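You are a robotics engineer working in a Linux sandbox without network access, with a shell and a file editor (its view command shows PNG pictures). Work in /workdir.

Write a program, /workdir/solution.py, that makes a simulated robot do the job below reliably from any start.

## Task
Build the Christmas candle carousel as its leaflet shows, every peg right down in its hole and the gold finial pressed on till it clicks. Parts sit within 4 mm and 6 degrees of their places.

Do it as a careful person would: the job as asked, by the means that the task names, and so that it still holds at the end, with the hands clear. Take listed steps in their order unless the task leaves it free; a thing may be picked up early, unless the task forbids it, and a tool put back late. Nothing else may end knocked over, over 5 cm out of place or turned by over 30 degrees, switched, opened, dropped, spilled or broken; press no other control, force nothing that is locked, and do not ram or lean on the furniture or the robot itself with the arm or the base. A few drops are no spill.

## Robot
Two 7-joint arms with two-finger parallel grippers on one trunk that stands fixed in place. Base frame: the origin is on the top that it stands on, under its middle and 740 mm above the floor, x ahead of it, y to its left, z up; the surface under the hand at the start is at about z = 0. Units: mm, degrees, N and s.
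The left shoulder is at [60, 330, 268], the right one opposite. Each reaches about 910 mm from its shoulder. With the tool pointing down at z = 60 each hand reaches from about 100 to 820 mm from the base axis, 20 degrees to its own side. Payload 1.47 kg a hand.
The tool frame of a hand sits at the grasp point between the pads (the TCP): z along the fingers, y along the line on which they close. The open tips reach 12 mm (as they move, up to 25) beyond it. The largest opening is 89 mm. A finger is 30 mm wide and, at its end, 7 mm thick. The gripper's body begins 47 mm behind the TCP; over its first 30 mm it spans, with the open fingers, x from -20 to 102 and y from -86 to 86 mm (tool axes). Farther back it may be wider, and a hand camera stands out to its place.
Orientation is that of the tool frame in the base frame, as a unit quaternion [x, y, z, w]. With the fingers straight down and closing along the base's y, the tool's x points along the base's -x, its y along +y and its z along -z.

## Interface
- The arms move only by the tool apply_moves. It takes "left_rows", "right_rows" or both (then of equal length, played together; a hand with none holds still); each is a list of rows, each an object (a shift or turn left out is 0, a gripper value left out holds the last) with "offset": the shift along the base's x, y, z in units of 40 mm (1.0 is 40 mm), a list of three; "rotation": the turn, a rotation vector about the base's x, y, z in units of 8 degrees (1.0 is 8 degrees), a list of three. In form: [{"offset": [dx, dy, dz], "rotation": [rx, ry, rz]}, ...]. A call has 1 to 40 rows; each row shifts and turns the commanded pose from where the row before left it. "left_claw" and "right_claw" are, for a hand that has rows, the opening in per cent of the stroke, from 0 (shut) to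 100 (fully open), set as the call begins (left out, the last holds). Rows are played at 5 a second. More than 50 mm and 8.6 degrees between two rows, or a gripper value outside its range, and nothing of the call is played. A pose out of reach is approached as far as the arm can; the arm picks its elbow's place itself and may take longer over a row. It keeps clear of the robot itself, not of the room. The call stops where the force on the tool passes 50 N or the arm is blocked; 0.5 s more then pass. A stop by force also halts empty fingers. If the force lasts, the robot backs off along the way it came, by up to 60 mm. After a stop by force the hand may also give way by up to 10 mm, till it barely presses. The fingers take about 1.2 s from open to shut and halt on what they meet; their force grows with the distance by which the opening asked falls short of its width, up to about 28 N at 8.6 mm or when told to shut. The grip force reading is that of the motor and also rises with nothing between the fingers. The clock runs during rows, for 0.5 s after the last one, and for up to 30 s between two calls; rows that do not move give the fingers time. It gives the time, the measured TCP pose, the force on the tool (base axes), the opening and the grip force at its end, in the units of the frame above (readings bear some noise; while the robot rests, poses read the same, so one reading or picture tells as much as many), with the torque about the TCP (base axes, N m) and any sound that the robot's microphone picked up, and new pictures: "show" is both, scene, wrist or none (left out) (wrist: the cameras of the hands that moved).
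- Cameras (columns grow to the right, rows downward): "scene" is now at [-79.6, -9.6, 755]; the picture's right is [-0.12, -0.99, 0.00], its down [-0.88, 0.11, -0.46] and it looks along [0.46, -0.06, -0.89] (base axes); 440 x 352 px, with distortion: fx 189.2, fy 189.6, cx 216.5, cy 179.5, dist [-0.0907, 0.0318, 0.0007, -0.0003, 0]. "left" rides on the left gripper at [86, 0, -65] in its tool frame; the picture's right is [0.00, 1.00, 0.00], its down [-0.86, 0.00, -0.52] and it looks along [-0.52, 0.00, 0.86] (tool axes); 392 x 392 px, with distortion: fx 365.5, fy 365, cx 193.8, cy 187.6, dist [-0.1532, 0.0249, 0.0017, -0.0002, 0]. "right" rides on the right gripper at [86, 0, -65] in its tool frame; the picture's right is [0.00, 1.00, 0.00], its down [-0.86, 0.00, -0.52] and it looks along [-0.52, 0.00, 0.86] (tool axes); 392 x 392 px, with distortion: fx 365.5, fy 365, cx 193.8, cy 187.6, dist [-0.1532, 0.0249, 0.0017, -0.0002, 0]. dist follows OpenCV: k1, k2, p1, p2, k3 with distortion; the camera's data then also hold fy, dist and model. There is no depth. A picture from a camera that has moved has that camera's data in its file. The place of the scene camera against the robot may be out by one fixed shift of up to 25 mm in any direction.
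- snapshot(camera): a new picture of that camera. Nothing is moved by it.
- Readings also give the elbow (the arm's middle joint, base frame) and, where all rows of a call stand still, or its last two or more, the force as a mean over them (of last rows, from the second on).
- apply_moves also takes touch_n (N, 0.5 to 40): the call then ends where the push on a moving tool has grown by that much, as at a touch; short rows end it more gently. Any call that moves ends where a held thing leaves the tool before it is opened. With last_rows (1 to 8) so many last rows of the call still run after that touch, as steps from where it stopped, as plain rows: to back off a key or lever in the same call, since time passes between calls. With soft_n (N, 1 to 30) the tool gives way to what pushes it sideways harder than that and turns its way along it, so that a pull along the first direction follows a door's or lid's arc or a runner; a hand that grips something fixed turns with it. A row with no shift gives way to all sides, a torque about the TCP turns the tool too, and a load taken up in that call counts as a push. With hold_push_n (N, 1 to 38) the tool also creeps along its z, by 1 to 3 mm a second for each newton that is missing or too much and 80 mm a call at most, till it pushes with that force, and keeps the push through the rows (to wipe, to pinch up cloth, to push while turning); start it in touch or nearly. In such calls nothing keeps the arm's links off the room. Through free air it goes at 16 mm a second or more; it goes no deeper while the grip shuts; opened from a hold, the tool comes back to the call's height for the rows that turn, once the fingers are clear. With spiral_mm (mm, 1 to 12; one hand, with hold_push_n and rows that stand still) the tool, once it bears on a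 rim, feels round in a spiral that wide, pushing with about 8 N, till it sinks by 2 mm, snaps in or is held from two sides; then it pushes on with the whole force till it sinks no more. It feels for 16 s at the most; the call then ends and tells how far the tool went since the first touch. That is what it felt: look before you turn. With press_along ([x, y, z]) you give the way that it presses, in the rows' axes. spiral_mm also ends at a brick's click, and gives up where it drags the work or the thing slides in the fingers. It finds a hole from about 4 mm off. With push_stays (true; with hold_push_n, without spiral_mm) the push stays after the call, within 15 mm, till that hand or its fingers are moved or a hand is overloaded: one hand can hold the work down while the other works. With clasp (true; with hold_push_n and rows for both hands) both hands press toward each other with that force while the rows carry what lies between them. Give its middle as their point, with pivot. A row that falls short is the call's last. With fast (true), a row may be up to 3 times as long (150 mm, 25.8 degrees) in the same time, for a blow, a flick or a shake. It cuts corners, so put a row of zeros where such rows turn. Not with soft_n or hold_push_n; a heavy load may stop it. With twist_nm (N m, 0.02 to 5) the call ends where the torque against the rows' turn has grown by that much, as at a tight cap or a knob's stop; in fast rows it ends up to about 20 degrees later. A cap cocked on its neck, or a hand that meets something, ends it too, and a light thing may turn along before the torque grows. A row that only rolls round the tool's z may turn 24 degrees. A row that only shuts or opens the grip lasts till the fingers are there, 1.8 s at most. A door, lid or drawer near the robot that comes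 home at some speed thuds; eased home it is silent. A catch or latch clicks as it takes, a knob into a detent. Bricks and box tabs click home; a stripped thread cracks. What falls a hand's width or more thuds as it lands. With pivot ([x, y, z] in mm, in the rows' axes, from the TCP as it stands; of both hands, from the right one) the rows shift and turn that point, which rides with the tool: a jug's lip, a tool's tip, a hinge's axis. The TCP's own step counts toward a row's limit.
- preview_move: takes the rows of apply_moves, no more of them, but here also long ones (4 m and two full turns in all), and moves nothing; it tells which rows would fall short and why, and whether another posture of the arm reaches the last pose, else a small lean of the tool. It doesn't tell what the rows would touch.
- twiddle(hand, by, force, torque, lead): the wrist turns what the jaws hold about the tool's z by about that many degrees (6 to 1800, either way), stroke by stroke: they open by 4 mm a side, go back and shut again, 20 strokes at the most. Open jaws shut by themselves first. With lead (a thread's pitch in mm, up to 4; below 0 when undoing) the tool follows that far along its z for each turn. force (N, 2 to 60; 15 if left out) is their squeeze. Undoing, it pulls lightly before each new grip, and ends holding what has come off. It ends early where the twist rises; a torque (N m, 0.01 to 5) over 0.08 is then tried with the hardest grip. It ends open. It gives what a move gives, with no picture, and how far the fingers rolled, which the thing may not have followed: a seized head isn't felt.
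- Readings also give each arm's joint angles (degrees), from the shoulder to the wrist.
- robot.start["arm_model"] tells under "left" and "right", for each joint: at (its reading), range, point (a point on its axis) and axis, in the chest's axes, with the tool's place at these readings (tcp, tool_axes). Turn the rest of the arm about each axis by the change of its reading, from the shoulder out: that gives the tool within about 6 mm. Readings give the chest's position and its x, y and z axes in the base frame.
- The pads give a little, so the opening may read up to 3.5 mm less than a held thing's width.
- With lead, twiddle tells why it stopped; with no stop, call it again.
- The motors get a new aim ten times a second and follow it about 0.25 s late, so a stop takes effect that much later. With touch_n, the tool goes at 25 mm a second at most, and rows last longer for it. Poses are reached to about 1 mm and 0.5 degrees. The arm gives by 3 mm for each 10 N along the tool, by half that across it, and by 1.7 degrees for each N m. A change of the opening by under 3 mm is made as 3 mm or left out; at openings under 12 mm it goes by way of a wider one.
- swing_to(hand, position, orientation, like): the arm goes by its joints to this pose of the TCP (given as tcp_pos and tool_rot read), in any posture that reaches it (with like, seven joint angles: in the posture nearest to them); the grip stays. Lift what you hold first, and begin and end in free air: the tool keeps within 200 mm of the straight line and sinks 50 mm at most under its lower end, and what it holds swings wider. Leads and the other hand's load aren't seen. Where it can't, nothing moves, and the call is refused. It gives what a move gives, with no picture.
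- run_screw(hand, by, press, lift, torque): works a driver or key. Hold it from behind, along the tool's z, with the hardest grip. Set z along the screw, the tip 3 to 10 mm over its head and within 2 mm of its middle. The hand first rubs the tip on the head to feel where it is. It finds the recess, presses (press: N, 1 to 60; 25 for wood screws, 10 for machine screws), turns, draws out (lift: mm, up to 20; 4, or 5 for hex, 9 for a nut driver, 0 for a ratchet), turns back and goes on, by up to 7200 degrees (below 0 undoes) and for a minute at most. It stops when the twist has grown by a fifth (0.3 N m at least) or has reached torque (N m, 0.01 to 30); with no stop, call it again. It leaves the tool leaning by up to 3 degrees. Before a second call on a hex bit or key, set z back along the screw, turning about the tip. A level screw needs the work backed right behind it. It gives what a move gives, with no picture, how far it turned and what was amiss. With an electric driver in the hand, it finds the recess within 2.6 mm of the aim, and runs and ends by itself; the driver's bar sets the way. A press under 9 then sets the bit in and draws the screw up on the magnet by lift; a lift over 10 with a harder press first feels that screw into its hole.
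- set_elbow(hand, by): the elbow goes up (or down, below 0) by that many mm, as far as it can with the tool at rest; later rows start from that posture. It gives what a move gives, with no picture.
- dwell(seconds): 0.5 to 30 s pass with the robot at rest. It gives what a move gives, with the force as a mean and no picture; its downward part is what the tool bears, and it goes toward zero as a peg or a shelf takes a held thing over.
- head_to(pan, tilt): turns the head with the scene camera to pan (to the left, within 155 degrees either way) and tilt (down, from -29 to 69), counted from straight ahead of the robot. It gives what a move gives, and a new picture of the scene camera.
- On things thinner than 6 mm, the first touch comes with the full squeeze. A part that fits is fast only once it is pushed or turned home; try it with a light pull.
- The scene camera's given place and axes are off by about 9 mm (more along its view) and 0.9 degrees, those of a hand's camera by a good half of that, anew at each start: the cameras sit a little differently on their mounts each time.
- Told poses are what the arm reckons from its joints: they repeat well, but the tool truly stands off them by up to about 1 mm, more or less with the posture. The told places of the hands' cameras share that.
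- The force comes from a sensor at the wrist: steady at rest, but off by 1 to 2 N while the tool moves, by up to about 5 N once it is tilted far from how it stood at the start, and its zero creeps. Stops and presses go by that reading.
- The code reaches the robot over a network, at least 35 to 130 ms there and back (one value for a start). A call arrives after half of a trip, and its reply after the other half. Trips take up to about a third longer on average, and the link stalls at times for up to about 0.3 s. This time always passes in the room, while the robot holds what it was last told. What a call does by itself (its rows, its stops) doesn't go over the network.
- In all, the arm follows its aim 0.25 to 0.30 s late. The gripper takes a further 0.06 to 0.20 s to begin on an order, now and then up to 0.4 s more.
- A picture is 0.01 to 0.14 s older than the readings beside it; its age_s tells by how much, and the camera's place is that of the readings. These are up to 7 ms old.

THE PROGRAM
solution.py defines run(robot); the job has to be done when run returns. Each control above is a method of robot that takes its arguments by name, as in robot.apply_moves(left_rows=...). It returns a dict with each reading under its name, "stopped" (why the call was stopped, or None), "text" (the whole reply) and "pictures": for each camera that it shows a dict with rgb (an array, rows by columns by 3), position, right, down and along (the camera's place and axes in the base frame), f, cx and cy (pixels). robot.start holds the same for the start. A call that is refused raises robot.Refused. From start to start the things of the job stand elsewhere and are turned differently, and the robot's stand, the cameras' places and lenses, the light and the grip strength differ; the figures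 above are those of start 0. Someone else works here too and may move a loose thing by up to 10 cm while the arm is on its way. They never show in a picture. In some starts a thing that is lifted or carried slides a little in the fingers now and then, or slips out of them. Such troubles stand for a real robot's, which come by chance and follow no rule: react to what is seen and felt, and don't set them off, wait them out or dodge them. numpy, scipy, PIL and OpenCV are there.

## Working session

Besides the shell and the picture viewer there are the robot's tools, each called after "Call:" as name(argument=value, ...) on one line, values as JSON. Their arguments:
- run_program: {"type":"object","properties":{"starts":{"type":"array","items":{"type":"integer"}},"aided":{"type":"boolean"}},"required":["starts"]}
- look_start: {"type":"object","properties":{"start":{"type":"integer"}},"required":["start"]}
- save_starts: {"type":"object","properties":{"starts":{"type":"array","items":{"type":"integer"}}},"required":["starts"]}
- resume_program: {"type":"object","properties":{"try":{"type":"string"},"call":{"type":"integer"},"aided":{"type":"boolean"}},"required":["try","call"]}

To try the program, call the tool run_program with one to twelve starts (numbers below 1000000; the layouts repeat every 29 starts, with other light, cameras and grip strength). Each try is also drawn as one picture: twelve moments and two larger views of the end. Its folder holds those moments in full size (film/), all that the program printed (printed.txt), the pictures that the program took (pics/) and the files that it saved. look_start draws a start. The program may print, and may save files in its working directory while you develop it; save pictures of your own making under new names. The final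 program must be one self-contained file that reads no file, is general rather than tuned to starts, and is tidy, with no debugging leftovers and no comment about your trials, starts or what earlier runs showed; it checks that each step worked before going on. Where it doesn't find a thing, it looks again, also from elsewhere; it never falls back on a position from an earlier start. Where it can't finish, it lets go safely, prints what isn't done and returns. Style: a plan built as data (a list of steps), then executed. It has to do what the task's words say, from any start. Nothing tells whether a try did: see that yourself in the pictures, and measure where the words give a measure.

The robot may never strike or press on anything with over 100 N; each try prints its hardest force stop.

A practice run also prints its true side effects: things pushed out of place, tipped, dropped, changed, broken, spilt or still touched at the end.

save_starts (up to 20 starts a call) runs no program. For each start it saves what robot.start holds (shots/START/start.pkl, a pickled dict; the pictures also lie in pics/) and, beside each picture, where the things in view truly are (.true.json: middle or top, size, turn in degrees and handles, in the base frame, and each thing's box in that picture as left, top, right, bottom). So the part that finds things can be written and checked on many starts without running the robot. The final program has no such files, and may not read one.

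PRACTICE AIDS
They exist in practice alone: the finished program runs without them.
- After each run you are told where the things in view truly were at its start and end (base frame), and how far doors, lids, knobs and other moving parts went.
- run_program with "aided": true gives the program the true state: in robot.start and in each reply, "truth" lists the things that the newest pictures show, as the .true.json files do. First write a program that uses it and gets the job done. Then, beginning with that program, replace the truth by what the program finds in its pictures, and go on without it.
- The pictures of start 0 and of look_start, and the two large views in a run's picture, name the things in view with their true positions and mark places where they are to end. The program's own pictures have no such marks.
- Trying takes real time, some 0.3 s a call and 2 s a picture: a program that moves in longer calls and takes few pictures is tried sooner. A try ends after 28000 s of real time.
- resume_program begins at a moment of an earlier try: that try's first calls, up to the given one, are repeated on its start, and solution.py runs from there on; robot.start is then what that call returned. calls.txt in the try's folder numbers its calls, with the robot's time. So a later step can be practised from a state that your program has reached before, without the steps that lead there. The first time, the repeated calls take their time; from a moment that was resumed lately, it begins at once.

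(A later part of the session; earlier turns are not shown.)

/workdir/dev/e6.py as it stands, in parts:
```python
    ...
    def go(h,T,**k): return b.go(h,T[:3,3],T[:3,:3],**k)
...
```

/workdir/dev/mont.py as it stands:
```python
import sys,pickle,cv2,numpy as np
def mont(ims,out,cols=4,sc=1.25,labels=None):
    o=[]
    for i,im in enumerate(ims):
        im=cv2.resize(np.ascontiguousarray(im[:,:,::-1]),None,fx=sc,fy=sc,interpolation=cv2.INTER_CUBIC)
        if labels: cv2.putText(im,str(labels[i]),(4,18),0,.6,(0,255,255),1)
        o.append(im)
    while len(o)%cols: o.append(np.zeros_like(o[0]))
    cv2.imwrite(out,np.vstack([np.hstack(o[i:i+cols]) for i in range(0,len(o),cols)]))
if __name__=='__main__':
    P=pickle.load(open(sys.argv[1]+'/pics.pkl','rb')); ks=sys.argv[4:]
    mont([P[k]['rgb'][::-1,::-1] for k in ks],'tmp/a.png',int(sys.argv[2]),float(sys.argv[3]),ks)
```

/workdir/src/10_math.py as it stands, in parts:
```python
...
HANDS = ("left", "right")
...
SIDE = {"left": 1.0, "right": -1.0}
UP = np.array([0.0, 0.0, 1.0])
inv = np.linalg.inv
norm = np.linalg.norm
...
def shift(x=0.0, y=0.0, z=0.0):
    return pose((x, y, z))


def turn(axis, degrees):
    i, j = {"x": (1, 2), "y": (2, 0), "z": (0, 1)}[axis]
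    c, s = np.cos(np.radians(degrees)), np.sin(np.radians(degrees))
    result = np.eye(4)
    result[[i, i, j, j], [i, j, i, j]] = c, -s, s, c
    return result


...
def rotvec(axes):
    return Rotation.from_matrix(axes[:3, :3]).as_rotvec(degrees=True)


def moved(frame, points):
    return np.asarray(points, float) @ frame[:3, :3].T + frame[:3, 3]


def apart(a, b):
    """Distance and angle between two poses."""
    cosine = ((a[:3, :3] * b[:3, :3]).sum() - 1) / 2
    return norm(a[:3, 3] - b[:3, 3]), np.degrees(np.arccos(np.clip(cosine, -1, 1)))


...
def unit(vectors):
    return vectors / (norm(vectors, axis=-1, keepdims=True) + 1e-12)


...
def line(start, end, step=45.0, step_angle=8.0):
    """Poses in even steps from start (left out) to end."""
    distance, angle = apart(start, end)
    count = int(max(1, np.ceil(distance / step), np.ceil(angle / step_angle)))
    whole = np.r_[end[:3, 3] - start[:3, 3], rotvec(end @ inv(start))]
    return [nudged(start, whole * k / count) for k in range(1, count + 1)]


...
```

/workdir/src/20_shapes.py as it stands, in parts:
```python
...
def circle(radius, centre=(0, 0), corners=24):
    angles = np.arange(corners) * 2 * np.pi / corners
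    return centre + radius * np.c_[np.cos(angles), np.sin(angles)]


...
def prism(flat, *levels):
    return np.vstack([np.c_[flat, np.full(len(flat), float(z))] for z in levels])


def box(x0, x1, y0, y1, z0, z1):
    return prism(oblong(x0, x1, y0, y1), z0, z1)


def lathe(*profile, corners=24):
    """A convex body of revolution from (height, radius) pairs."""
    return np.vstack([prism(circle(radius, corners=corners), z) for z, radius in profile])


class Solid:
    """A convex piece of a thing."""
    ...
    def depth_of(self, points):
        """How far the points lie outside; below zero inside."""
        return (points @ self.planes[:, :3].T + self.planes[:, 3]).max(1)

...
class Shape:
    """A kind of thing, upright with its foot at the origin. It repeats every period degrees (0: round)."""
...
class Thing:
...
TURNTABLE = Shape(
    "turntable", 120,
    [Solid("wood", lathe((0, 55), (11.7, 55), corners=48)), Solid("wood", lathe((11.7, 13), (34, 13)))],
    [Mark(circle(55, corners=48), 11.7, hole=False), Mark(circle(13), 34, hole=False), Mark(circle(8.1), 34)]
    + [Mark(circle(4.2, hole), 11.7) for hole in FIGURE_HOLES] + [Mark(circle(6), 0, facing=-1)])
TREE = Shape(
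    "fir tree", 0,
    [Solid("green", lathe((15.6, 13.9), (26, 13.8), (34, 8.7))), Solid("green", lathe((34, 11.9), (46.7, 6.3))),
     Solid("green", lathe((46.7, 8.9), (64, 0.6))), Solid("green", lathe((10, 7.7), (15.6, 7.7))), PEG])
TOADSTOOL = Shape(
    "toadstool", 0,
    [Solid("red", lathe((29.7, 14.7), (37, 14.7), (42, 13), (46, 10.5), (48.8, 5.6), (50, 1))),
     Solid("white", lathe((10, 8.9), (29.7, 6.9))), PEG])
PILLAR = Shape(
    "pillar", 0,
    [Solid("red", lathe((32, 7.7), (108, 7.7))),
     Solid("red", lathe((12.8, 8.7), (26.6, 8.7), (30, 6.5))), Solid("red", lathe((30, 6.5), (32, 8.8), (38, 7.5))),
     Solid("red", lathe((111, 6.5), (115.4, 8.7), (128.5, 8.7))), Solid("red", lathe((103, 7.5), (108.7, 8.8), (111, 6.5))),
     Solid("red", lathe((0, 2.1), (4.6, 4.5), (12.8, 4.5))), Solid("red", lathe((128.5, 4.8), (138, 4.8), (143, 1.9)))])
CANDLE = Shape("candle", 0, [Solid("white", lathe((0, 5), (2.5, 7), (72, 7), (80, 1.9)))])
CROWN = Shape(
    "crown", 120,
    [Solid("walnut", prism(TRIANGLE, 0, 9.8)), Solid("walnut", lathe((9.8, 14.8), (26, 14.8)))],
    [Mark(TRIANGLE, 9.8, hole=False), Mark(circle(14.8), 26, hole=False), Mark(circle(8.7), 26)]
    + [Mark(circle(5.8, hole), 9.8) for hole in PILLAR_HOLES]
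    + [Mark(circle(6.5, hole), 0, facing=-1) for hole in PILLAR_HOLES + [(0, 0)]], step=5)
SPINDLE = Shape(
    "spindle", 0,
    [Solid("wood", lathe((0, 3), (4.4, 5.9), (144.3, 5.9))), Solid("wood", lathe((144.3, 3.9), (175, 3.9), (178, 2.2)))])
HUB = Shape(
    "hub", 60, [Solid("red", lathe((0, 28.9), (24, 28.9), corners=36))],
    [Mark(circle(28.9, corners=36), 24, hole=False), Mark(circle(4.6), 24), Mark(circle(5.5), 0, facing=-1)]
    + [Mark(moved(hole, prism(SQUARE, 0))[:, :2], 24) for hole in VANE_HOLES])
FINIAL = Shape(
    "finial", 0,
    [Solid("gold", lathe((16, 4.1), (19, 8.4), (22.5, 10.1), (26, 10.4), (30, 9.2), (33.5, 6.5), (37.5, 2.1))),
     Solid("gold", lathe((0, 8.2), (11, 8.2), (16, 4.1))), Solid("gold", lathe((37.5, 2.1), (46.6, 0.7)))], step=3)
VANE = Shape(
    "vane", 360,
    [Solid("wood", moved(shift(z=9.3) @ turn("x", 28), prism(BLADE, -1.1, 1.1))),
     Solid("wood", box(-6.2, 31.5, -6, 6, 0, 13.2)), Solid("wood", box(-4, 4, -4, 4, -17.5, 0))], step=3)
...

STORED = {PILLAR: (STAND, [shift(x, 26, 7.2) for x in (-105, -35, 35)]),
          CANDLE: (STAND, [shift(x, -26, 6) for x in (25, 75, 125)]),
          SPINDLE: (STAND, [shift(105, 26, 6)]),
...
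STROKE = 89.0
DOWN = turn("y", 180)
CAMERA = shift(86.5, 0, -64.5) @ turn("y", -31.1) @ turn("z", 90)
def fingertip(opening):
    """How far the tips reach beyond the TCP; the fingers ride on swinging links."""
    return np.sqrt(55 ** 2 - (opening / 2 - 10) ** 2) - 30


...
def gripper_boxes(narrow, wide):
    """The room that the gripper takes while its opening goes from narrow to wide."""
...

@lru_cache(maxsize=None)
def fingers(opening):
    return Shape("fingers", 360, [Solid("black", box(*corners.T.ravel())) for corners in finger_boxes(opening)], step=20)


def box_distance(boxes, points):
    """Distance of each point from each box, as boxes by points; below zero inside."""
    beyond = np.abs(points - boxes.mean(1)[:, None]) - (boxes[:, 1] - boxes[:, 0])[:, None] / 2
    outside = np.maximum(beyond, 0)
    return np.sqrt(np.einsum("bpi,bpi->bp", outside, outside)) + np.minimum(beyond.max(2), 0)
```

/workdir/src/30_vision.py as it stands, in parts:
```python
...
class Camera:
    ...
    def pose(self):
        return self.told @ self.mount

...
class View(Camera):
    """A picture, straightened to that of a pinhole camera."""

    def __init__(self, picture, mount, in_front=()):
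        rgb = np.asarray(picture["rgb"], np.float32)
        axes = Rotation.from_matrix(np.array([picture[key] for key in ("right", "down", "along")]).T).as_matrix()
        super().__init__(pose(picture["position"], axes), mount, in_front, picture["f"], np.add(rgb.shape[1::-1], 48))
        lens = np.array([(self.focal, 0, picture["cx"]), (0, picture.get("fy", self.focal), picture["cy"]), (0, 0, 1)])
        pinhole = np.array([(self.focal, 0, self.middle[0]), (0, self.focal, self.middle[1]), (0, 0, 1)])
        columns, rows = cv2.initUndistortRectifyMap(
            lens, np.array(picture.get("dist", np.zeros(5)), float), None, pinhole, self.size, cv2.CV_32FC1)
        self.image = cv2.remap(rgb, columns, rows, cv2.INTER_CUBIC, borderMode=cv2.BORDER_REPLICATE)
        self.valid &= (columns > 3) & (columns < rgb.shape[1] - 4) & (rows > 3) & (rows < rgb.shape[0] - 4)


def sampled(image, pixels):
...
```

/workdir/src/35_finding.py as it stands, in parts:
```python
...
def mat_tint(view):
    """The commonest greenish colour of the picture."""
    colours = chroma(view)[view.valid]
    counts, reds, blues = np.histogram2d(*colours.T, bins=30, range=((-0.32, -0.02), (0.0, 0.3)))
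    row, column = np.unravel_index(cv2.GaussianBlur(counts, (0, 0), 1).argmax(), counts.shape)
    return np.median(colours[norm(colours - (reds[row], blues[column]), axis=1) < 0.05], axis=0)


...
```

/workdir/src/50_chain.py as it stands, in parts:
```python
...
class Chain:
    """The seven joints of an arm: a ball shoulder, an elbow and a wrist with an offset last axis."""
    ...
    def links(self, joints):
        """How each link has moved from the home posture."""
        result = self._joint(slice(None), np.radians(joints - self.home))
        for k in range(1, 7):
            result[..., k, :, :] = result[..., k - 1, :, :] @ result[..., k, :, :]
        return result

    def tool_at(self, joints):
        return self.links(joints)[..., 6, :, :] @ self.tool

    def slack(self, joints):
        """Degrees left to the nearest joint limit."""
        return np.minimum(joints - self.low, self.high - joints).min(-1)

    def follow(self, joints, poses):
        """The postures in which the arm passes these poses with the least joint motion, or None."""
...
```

```bash
cd /workdir
python3 - <<'EOF'
p='/workdir/src/20_shapes.py'; s=open(p).read()
s=s.replace('''def box_distance(''','''@lru_cache(maxsize=None)
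def gripper(opening):
    solids = [Solid("black", box(*corners.T.ravel())) for corners in gripper_boxes(opening, opening)]
    return Shape("gripper", 360, solids, step=12)


def box_corners(boxes):
    return np.array([corner for low, high in boxes for corner in product(*zip(low, high))])


def box_distance(''')
s=s.replace('''
STORED = {''','''POST = Shape(
    "post", 360,
    [Solid("black", lathe((0, 50), (85, 50))), Solid("black", box(-130, 72, -32, 32, 80, 100)),
     Solid("black", np.vstack([prism(circle(26, (-10, 0)), 95), prism(circle(26, (-160, 0)), 720)])),
     Solid("black", box(-200, -50, -70, 70, 700, 860))], step=12)
COLUMN = Shape("column", 0, [Solid("white", lathe((0, 57), (240, 57))), Solid("white", lathe((0, 70), (18, 70)))], step=10)
BEYOND = Shape("what lies beyond the mat", 360, [Solid("black", box(0, 150, -900, 900, 0, 300))], step=25)

STORED = {''')
open(p,'w').write(s)
p='/workdir/src/30_vision.py'; s=open(p).read()
s=s.replace("def __init__(self, picture, mount, in_front=()):","def __init__(self, picture, mount, in_front=(), tint=None):")
s=s.replace("(rows < rgb.shape[0] - 4)\n","(rows < rgb.shape[0] - 4)\n        self.tint = mat_tint(self) if tint is None else tint\n")
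open(p,'w').write(s)
EOF
cat > src/60_arm.py <<'EOF'


# ---------------------------------------------------------------- an arm

class Trouble(Exception):
    """Something went otherwise than planned; the step may be tried anew."""


class Lost(Trouble):
    """What the hand held has left it."""


# Balls that cover the links: link, place from the shoulder with all joints at zero, and radius.
BALLS = np.array(sorted({(link, x, side * y, z, radius) for side in (-1, 1) for link, x, y, z, radius in [
    (0, 0, 0, 0, 62), (1, 0, 48, 0, 58), (1, 0, 36, 90, 62), (1, 0, 0, 170, 60), (2, 20, 0, 235, 58),
    (3, 52, 0, 293, 58), (3, 52, 48, 293, 54), (3, 15, 44, 365, 56), (3, -25, 25, 435, 56), (4, -25, 0, 500, 50),
    (4, -25, 0, 565, 62), (5, -25, 0, 635, 78), (5, -101, 0, 625, 50), (5, -101, 0, 690, 50), (6, -101, 0, 745, 50)]}))
LINK, RADIUS = BALLS[:, 0], BALLS[:, 4]


class Arm:
    """One arm with its gripper and camera. The readings are shared with the other arm."""

    def __init__(self, robot, readings, hand):
        self.robot, self.readings, self.hand = robot, readings, hand
        self.chain = Chain(readings["arm_model"][hand], np.array(readings["chest position"]))
        self.shoulder = self.chain.points[0]
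        upright = inv(self.chain.links(np.zeros(7))[LINK])
        self.ball_places = upright @ np.c_[BALLS[:, 1:4] + self.shoulder, np.ones(len(BALLS))][:, :, None]
        self.rest = shift(260, 490 * SIDE[hand], 440) @ turn("z", 40 * SIDE[hand] + 90) @ DOWN
        self.mount, self.tint = np.eye(4), None
        self.held = self.grip = None

    @property
    def tool(self):
        axes = Rotation.from_quat(self.readings[f"{self.hand}_tool_rot"]).as_matrix()
        return pose(self.readings[f"{self.hand}_tcp_pos"], axes)

    @property
    def joints(self):
        return np.array(self.readings[f"{self.hand}_joint angles"], float)

    @property
    def opening(self):
        return float(np.clip(self.readings[f"{self.hand}_gripper_width"], 0, STROKE))

    @property
    def force(self):
        return np.array(self.readings[f"{self.hand}_force"], float)

    def balls(self, postures):
        return (self.chain.links(postures)[..., LINK, :, :] @ self.ball_places)[..., :3, 0]

    def call(self, control, **arguments):
        try:
            reply = getattr(self.robot, control)(**arguments)
        except self.robot.Refused as refusal:
            raise Trouble(f"{control} was refused: {refusal}") from refusal
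        self.readings.update(reply)
        if self.held:
            self.held.pose = self.tool @ self.grip
            if self.opening < 2 or "left the tool" in (reply["stopped"] or ""):
                raise Lost(f"the {self.held.shape.name} slipped out of the {self.hand} hand")
        return reply

    def play(self, steps, opening=None, **options):
        """Plays shifts and turns, each as one row."""
        options[f"{self.hand}_rows"] = [
            {"offset": (step[:3] / 40).tolist(), "rotation": (step[3:] / 8).tolist()} for step in np.array(steps, float)]
        if opening is not None:
            options[f"{self.hand}_claw"] = float(np.clip(100 * opening / STROKE, 0, 100))
        reply = self.call("apply_moves", **options)
        if reply["stopped"] and not ("touch_n" in options and "as much as was asked" in reply["stopped"]):
            raise Trouble(f"the {self.hand} arm {reply['stopped']}")
        return reply

    def glide(self, target, step=40.0, **options):
        """Goes straight to the pose, by so many mm a row. Tells whether a touch ended the move."""
        poses = [self.tool] + line(self.tool, target, step, min(8.0, step))
        steps = [np.r_[(end - start)[:3, 3], rotvec(end @ inv(start))] for start, end in zip(poses, poses[1:])]
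        if any(self.play(steps[k:k + 40], **options)["stopped"] for k in range(0, len(steps), 40)):
            return True
        distance, angle = apart(self.tool, target)
        if distance > 15 or angle > 6:
            raise Trouble(f"the {self.hand} arm fell short by {distance:.0f} mm and {angle:.0f} degrees")
        return False

    def settle(self, target, within=0.3):
        """Corrects the last fraction of a mm. Each correction rides on a hop, as the arm ignores tiny moves."""
        hop = np.array([0, 0, 2.6, 0, 0, 0])
        for _ in range(6):
            miss = np.r_[(target - self.tool)[:3, 3], rotvec(target @ inv(self.tool))]
            foot = (target - self.tool) @ (self.grip if self.held else np.eye(4))[:, 3]
            if norm(foot[:2]) < within and abs(foot[2]) < 1 and norm(miss[3:]) < 0.6:
                return
            self.play([miss + hop, -hop])

    def swing(self, posture):
        """Goes to a posture by the joints, in stages that are short enough to keep to the planned way."""
        stages = int(np.ceil((np.abs(posture - self.joints) / (60, 60, 80, 80, 100, 80, 170)).max()))
        for stage in np.linspace(self.joints, posture, stages + 1)[1:]:
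            tool = self.chain.tool_at(stage)
            reply = self.call("swing_to", hand=self.hand, position=tool[:3, 3].tolist(), like=stage.tolist(),
                              orientation=Rotation.from_matrix(tool[:3, :3]).as_quat().tolist())
            if reply["stopped"]:
                raise Trouble(f"the {self.hand} arm {reply['stopped']}")

    def set_opening(self, opening):
        if abs(opening - self.opening) > 1.5:
            self.play([np.zeros(6)], opening)

    def let_go(self, clearance):
        thing, self.held = self.held, None
        self.set_opening(min(STROKE, self.opening + 2 * clearance))
        return thing

    def look(self, other):
        picture = self.play([np.zeros(6)], show="wrist")["pictures"][self.hand]
        in_front = [Thing(fingers(round(self.opening)), self.tool), Thing(gripper(round(other.opening)), other.tool)]
        view = View(picture, self.mount, in_front, self.tint)
        self.tint = view.tint
        return view
EOF
cat > src/65_space.py <<'EOF'


# ---------------------------------------------------------------- free room and ways through it

class Space:
    """The room that one arm has among the things, with the other arm in a given posture."""

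    def __init__(self, arm, things, other, other_posture):
        self.arm, self.chain = arm, arm.chain
        self.things = things + [Thing(gripper(round(other.opening)), other.chain.tool_at(other_posture))]
        self.points = np.vstack([thing.cloud for thing in self.things])
        self.tree = cKDTree(self.points)
        self.other_balls = other.balls(other_posture)

    def gap(self, points, enough=40.0):
        """How near the points come to the things."""
        return min(enough, self.tree.query(points, distance_upper_bound=enough)[0].min())

    def box_gaps(self, tool, boxes, enough=25.0):
        """How near each box of the tool comes to the things and the mat."""
        local = moved(inv(tool), self.points)
        local = local[((local > boxes[:, 0].min(0) - enough) & (local < boxes[:, 1].max(0) + enough)).all(1)]
        corners = moved(tool, box_corners(boxes))
        depths = corners[:, 2].copy()
        for thing in self.things:
            if norm(corners - thing.centre, axis=1).min() < thing.shape.radius:
                inside = thing.shape.solids[0].depth_of(moved(inv(thing.pose), corners))
                depths = np.where(inside < 3, np.minimum(inside, depths), depths)
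        return np.minimum(box_distance(boxes, local).min(1, initial=enough), depths.reshape(-1, 8).min(1))

    def arm_gaps(self, postures):
        """For each posture, the room that the links have to spare."""
        balls, tools = self.arm.balls(postures), inv(self.chain.tool_at(postures))
        outer, wrist, trunk = LINK >= 2, LINK >= 5, LINK <= 1
        things = np.minimum(self.tree.query(balls[:, outer], distance_upper_bound=140)[0], balls[:, outer, 2] - 30)
        other = norm(balls[:, :, None] - self.other_balls, axis=-1) - RADIUS[:, None] - RADIUS
        own = norm(balls[:, wrist, None] - balls[:, None, trunk], axis=-1) - RADIUS[wrist, None] - RADIUS[trunk]
        around = np.concatenate([balls[:, LINK <= 2], np.broadcast_to(self.other_balls, balls.shape)], axis=1)
        local = np.einsum("nij,nkj->nki", tools[:, :3, :3], around) + tools[:, None, :3, 3]
        hand = box_distance(gripper_boxes(0, 60), local.reshape(-1, 3)).min(0).reshape(around.shape[:2])
        return np.min([(things - RADIUS[outer]).min(1) - 15, other.min((1, 2)) - 20, own.min((1, 2)),
                       (hand - np.r_[RADIUS[LINK <= 2], RADIUS + 10]).min(1) - 15], axis=0)

    def followed(self, posture, stops):
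        """The postures in which the arm goes straight from stop to stop, or None where it can't."""
        stops = [self.chain.tool_at(posture), *stops]
        path = self.chain.follow(posture, [step for leg in zip(stops, stops[1:]) for step in line(*leg, 25.0)])
        if path is not None and self.chain.slack(path).min() > min(4, self.chain.slack(posture) - 1):
            if self.arm_gaps(path).min() > min(0, self.arm_gaps(posture[None])[0] - 1):
                return path
        return None

    def strain(self, postures):
        """How awkward the postures are: a low elbow, joints near their ends, a straight or flipped wrist."""
        elbows = self.arm.balls(postures)[:, LINK == 3, 2].mean(1)
        ends = np.maximum(0, 30 - self.chain.slack(postures)) / 15
        return -elbows / 100 + ends + np.maximum(0, 35 - postures[:, 5]) / 25 + (postures[:, 2] / 90) ** 2

    def postures(self, stops, count=1):
        """Easy postures at the first stop from which the arm can go on through the others."""
        found = self.chain.postures(stops[0])
        found = found[self.chain.slack(found) > 7]
        if len(found):
            gaps = self.arm_gaps(found)
            cost = self.strain(found) + np.abs(found - self.arm.joints).max(1) / 250 - np.minimum(gaps, 30) / 30
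            found = found[gaps > 0][np.argsort(cost[gaps > 0])]
        good = []
        for _ in range(count + 3):
            if len(found) and len(good) < count:
                if len(stops) == 1 or self.followed(found[0], stops[1:]) is not None:
                    good.append(found[0])
                found = found[np.abs(found - found[0]).max(1) > 25]
        return good

    def carries(self, path, margin, floor=0.0):
        """Whether the hand and its load keep the margin from all things, and above the floor, along the postures."""
        cloud = gripper(round(self.arm.opening)).cloud
        if self.arm.held:
            load = self.arm.held.shape.cloud
            cloud = np.vstack([cloud, moved(self.arm.grip, load[::1 + len(load) // 400])])
        points = np.array([moved(tool, cloud) for tool in self.chain.tool_at(path)])
        lowest = points[..., 2].min(1)
        return lowest.min() > min(floor, lowest[0] - 5, lowest[-1] - 5) and self.gap(points, margin) >= margin

    def exits(self, posture):
        """Postures in free air that a straight move reaches from this one, the lowest first."""
        tool, found = self.chain.tool_at(posture), []
        away = unit((tool[:3, 3] - self.arm.shoulder) * (1, 1, 0))
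        for distance in (0, 40, 90, 150, 220, 300, 380):
            for direction in (UP, UP + 0.6 * away, UP - 0.6 * away, -tool[:3, 2], away) if distance else (UP,):
                path = self.followed(posture, [shift(*distance * unit(direction)) @ tool])
                if path is not None and self.carries(path[-1:], 28) and self.carries(path, 3):
                    found.append((distance, path[-1]))
                    break
        return found

    def route(self, stops):
        """A way to the first stop, as a list of poses to glide to and postures to swing to; or None."""
        here = self.arm.joints
        distance, angle = apart(self.arm.tool, stops[0])
        path = self.followed(here, stops[:1]) if angle < 100 else None
        if path is not None and (len(stops) == 1 or self.followed(path[-1], stops[1:]) is not None):
            easy = self.chain.slack(path[-1]) > 15 and path[-1, 5] > 15 and abs(path[-1, 2]) < 90
            if (easy or distance < 80) and self.carries(path, min(20.0, 2 + distance / 8 + angle / 3), 75):
                return [stops[0]]
        starts = self.exits(here)
        for posture in self.postures(stops, 3):
            pairs = sorted(product(starts, self.exits(posture)), key=lambda pair: pair[0][0] + pair[1][0])
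            for (rise, start), (_, end) in pairs:
                path = np.linspace(start, end, int(np.abs(end - start).max() / 2.5) + 2)
                if self.arm_gaps(path).min() > -5 and self.carries(path, 22, 75):
                    return [self.chain.tool_at(start)] * (rise > 0) + [end, stops[0]]
        return None

    def travel(self, stops):
        """Takes the arm to the first stop. Tells whether there was a way."""
        legs = self.route(stops)
        for leg in legs or ():
            if leg.ndim == 1:
                self.arm.swing(leg)
            elif max(apart(self.arm.tool, leg)) > 2:
                self.arm.glide(leg)
        return legs is not None


def camera_pose(point, distance, heading, pitch):
    """A camera that looks at the point along a heading, pitched so far from straight down."""
    return shift(*point) @ turn("z", heading) @ turn("y", -pitch) @ DOWN @ turn("z", 90) @ shift(z=-distance)
EOF
cat > src/70_grasps.py <<'EOF'


# ---------------------------------------------------------------- grasps

BACK_OFF, LIFT = 65.0, 45.0

# Width between the pads, and the height on the upright part that they reach down to.
UPRIGHT_GRIPS = {TURNTABLE: (26, 15), TREE: (28, 14.5), TOADSTOOL: (29.6, 21.5), PILLAR: (17.3, 102), CANDLE: (14, 41),
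                 CROWN: (30, 12.5), SPINDLE: (12, 129), HUB: (58, 4), FINIAL: (22, 15)}
# Heights on the axis of a lying part at which slanted pads may begin.
SLANTED_GRIPS = {TREE: (18, 20.5), TOADSTOOL: (24, 28), PILLAR: (113,), CANDLE: (52,), SPINDLE: (134,), FINIAL: (17.5,)}


@dataclass(eq=False)
class Grasp:
    """The tool's pose in the part's frame, and the opening when it is shut."""
    frame: np.ndarray
    width: float
    cost: float


def grasp_by_corner(at, width, lean, corner, cost):
    """The grasp that leans about the y axis of a frame and has the pads' lower corner at this x and z."""
    side = 1 if lean >= 0 else -1
    frame = at @ shift(side * corner[0], 0, corner[1]) @ turn("y", lean) @ DOWN @ shift(16 * side, 0, -fingertip(width))
    return Grasp(frame, width, cost)


def grasps_from_above(at, width, floor, leans, cost=0.0):
    for lean, shallower in product(leans, (0, 2.5)):
        across = np.interp(abs(lean), (0, 15, 30, 60, 90), (16, 11, 7, 0, -5))
        yield grasp_by_corner(at, width, lean, (across, floor + shallower), cost + abs(lean) / 20 + shallower)


def slanted_grasps(shape):
    width = UPRIGHT_GRIPS[shape][0]
    for lean, start, spare in product((-55, -45, -35, 35, 45, 55), SLANTED_GRIPS[shape], (1.3, 2.7, 4.2, 6)):
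        beyond, slant = width / 2 - spare, np.radians(abs(lean))
        if beyond > 3.5:
            lower = 32 - beyond / np.cos(slant)
            corner = lower * np.cos(slant), start - lower * np.sin(slant)
            yield grasp_by_corner(np.eye(4), width, lean, corner, spare / 2 + start - SLANTED_GRIPS[shape][0])


@lru_cache(maxsize=None)
def grasps(shape, lying, turning):
    """The grasps for a part that stands or lies; for turning it over there are more."""
    if shape is VANE:
        found = [grasp for x in (15, 9) for grasp in grasps_from_above(shift(x), 12, 1.5, range(-30, 31, 15), 3 - x / 5)]
        if turning:
            for roll in (-90, 90):
                found += grasps_from_above(shift(22, 0, 6.6) @ turn("x", roll), 13.2, -4, range(-30, 31, 15))
            found += grasps_from_above(turn("x", 180) @ turn("z", 90), 8, 2, range(-90, 91, 15))
    elif lying and shape in SLANTED_GRIPS:
        found = list(slanted_grasps(shape))
        if turning:
            width = UPRIGHT_GRIPS[shape][0]
            found += grasps_from_above(shift(z=SLANTED_GRIPS[shape][0] + 4) @ turn("y", 90), width, -width / 4, (0,))
    else:
        found = list(grasps_from_above(np.eye(4), *UPRIGHT_GRIPS[shape], range(-45, 46, 15)))
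    found = [grasp for grasp in found if box_distance(
        gripper_boxes(grasp.width, grasp.width + 8), moved(inv(grasp.frame), shape.cloud)).min() > -0.7]
    spins = (0, 180) if shape is VANE else range(0, 360, 15)
    return [Grasp(turn("z", spin) @ grasp.frame, grasp.width, grasp.cost) for grasp in found for spin in spins]


@dataclass(eq=False)
class Transfer:
    """How a hand takes a thing and where it sets it. The fingers open by so much a side at either end."""
    arm: Arm
    thing: Thing
    grasp: Grasp
    goal: int
    take_clearance: float
    leave_clearance: float
    short: float
    cost: float


def awkwardness(arm, tools, width):
    """A quick cost for tool poses, endless where they lean too far or reach into the mat."""
    tilt = np.degrees(np.arccos(np.clip(-tools[..., 2, 2], -1, 1)))
    reach = norm((tools[..., :3, 3] - 240 * tools[..., :3, 2] - arm.shoulder)[..., :2], axis=-1)
    lowest = (tools[..., 2, :3] @ box_corners(gripper_boxes(width, width + 6)).T).min(-1) + tools[..., 2, 3]
    return np.where((tilt < 64) & (lowest > 1) & (reach < 730), (tilt / 35) ** 2 + ((reach - 400) / 220) ** 2, np.inf)


def finger_room(space, tool, width, clearances):
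    """How far the fingers can open there with the way back free, and a cost for the tightness; or None."""
    best = None
    for clearance in clearances:
        boxes = gripper_boxes(width, min(STROKE, width + 2 * clearance))
        boxes[:, 0, 2] -= BACK_OFF
        gaps = space.box_gaps(tool, boxes)
        tips, body = gaps[:4].min(), gaps[4:].min()
        if tips < 0.9 or body < 3:
            break
        cost = 0.3 * max(0, 5 - tips) + 0.2 * max(0, 16 - body) + 0.25 * (clearances[-1] - clearance)
        best = min(best or (cost, clearance), (cost, clearance))
    return best


def room_to_take(space, thing, grasp):
    tool = thing.pose @ grasp.frame
    room = finger_room(space, tool, grasp.width, (2.5, 5, 9))
    shut = gripper_boxes(grasp.width, grasp.width)
    if room and all(space.box_gaps(shift(z=z) @ tool, shut).min() > 1 for z in (LIFT / 2, LIFT)):
        if space.postures([tool @ shift(z=-BACK_OFF), tool, shift(z=LIFT) @ tool]):
            return room
    return None


def room_to_leave(space, tool, width, above, shorts):
    """As finger_room, and how far short of the goal the thing has to be let go."""
    for short in shorts:
        at = shift(z=short) @ tool
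        room = finger_room(space, at, width, (2.5, 5))
        if room:
            free = all(space.box_gaps(shift(z=z) @ tool, gripper_boxes(width, width)).min() > 2 for z in (20, above))
            if free and space.postures([shift(z=above) @ tool, at, at @ shift(z=-BACK_OFF)]):
                return room[0] + 0.6 * short, room[1], short
            break
    return None


def best_transfer(space, thing, choice, goals, above, shorts=(0,), tried=(), limit=np.inf):
    """The best way for the space's arm to bring the thing to one of the goals, each a cost and a pose; or None."""
    arm, frames = space.arm, np.array([grasp.frame for grasp in choice])
    takes, leaves = thing.pose @ frames, np.array([goal for _, goal in goals]) @ frames[:, None]
    costs = np.add.outer([grasp.cost + 3 * tried.count((arm, grasp)) for grasp in choice], [cost for cost, _ in goals])
    costs = costs + 0.1 * (3 - (takes[:, None, :3, :3] * leaves[..., :3, :3]).sum((2, 3)))
    for width in {grasp.width for grasp in choice}:
        rows = np.array([grasp.width == width for grasp in choice])
        costs[rows] += awkwardness(arm, takes[rows], width)[:, None] + awkwardness(arm, leaves[rows], width)
    taking, leaving, best = {}, {}, None
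    for row, column in zip(*np.unravel_index(np.argsort(costs, axis=None), costs.shape)):
        effort = len(taking) + len(leaving)
        if costs[row, column] + effort / 40 * (best is not None) >= limit or effort > 900:
            break
        grasp, key = choice[row], (leaves[row, column] * (20, 20, 20, 1)).round().astype(int).tobytes()
        if row not in taking and leaving.get(key, True):
            taking[row] = room_to_take(space, thing, grasp)
        if key not in leaving and taking.get(row):
            leaving[key] = room_to_leave(space, leaves[row, column], grasp.width, above, shorts)
        if taking.get(row) and leaving.get(key):
            cost = costs[row, column] + taking[row][0] + leaving[key][0]
            if cost < limit:
                limit, best = cost, Transfer(arm, thing, grasp, column, taking[row][1], *leaving[key][1:], cost)
    return best
EOF
cd dev && cat > k4.py <<'EOF'
from common import *
s=pickle.load(open('/workdir/shots/0/start.pkl','rb'))
for h in HANDS:
    a=Arm(None,s,h); L=a.chain.links(np.zeros(7)); print(h,a.shoulder,[(moved(L[i],a.chain.points[i])-a.shoulder).round() for i in (3,4,6)],a.chain.tool_at(np.zeros(7))[:3,3]-a.shoulder,a.chain.low,a.chain.high)
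print(camera_pose((0,0,0),200,0,31.1)@inv(CAMERA))
for sh in list(UPRIGHT_GRIPS)+[VANE]: print(sh.name,[len(grasps(sh,l,t)) for l in(0,1) for t in(0,1)])
EOF
python3 k4.py
```

```text
left [ 60.  330.  267.9] [array([ 53.,  -0., 293.]), array([-25.,   0., 635.]), array([-101.,   -0.,  732.])] [-101.08   -0.01  882.14] [-175. -116. -175.   -3. -175.  -95. -175.] [175. 118. 175. 181. 175. 178. 175.]
right [  60.  -330.   267.9] [array([ 52.,  -0., 293.]), array([-25.,  -0., 636.]), array([-101.,    0.,  732.])] [-101.04    0.05  882.26] [-175. -116. -175.   -3. -175.  -95. -175.] [175. 118. 175. 181. 175. 178. 175.]
[[ -1.     0.     0.   -16.81]
 [  0.     1.    -0.    -0.  ]
 [ -0.    -0.    -1.   106.75]
 [  0.     0.     0.     1.  ]]
turntable [336, 336, 336, 336]
fir tree [336, 336, 1152, 1200]
toadstool [336, 336, 1152, 1200]
pillar [336, 336, 432, 480]
candle [336, 336, 288, 336]
crown [336, 336, 336, 336]
spindle [336, 336, 144, 192]
hub [336, 336, 336, 336]
finial [336, 336, 576, 624]
vane [40, 124, 40, 124]
```

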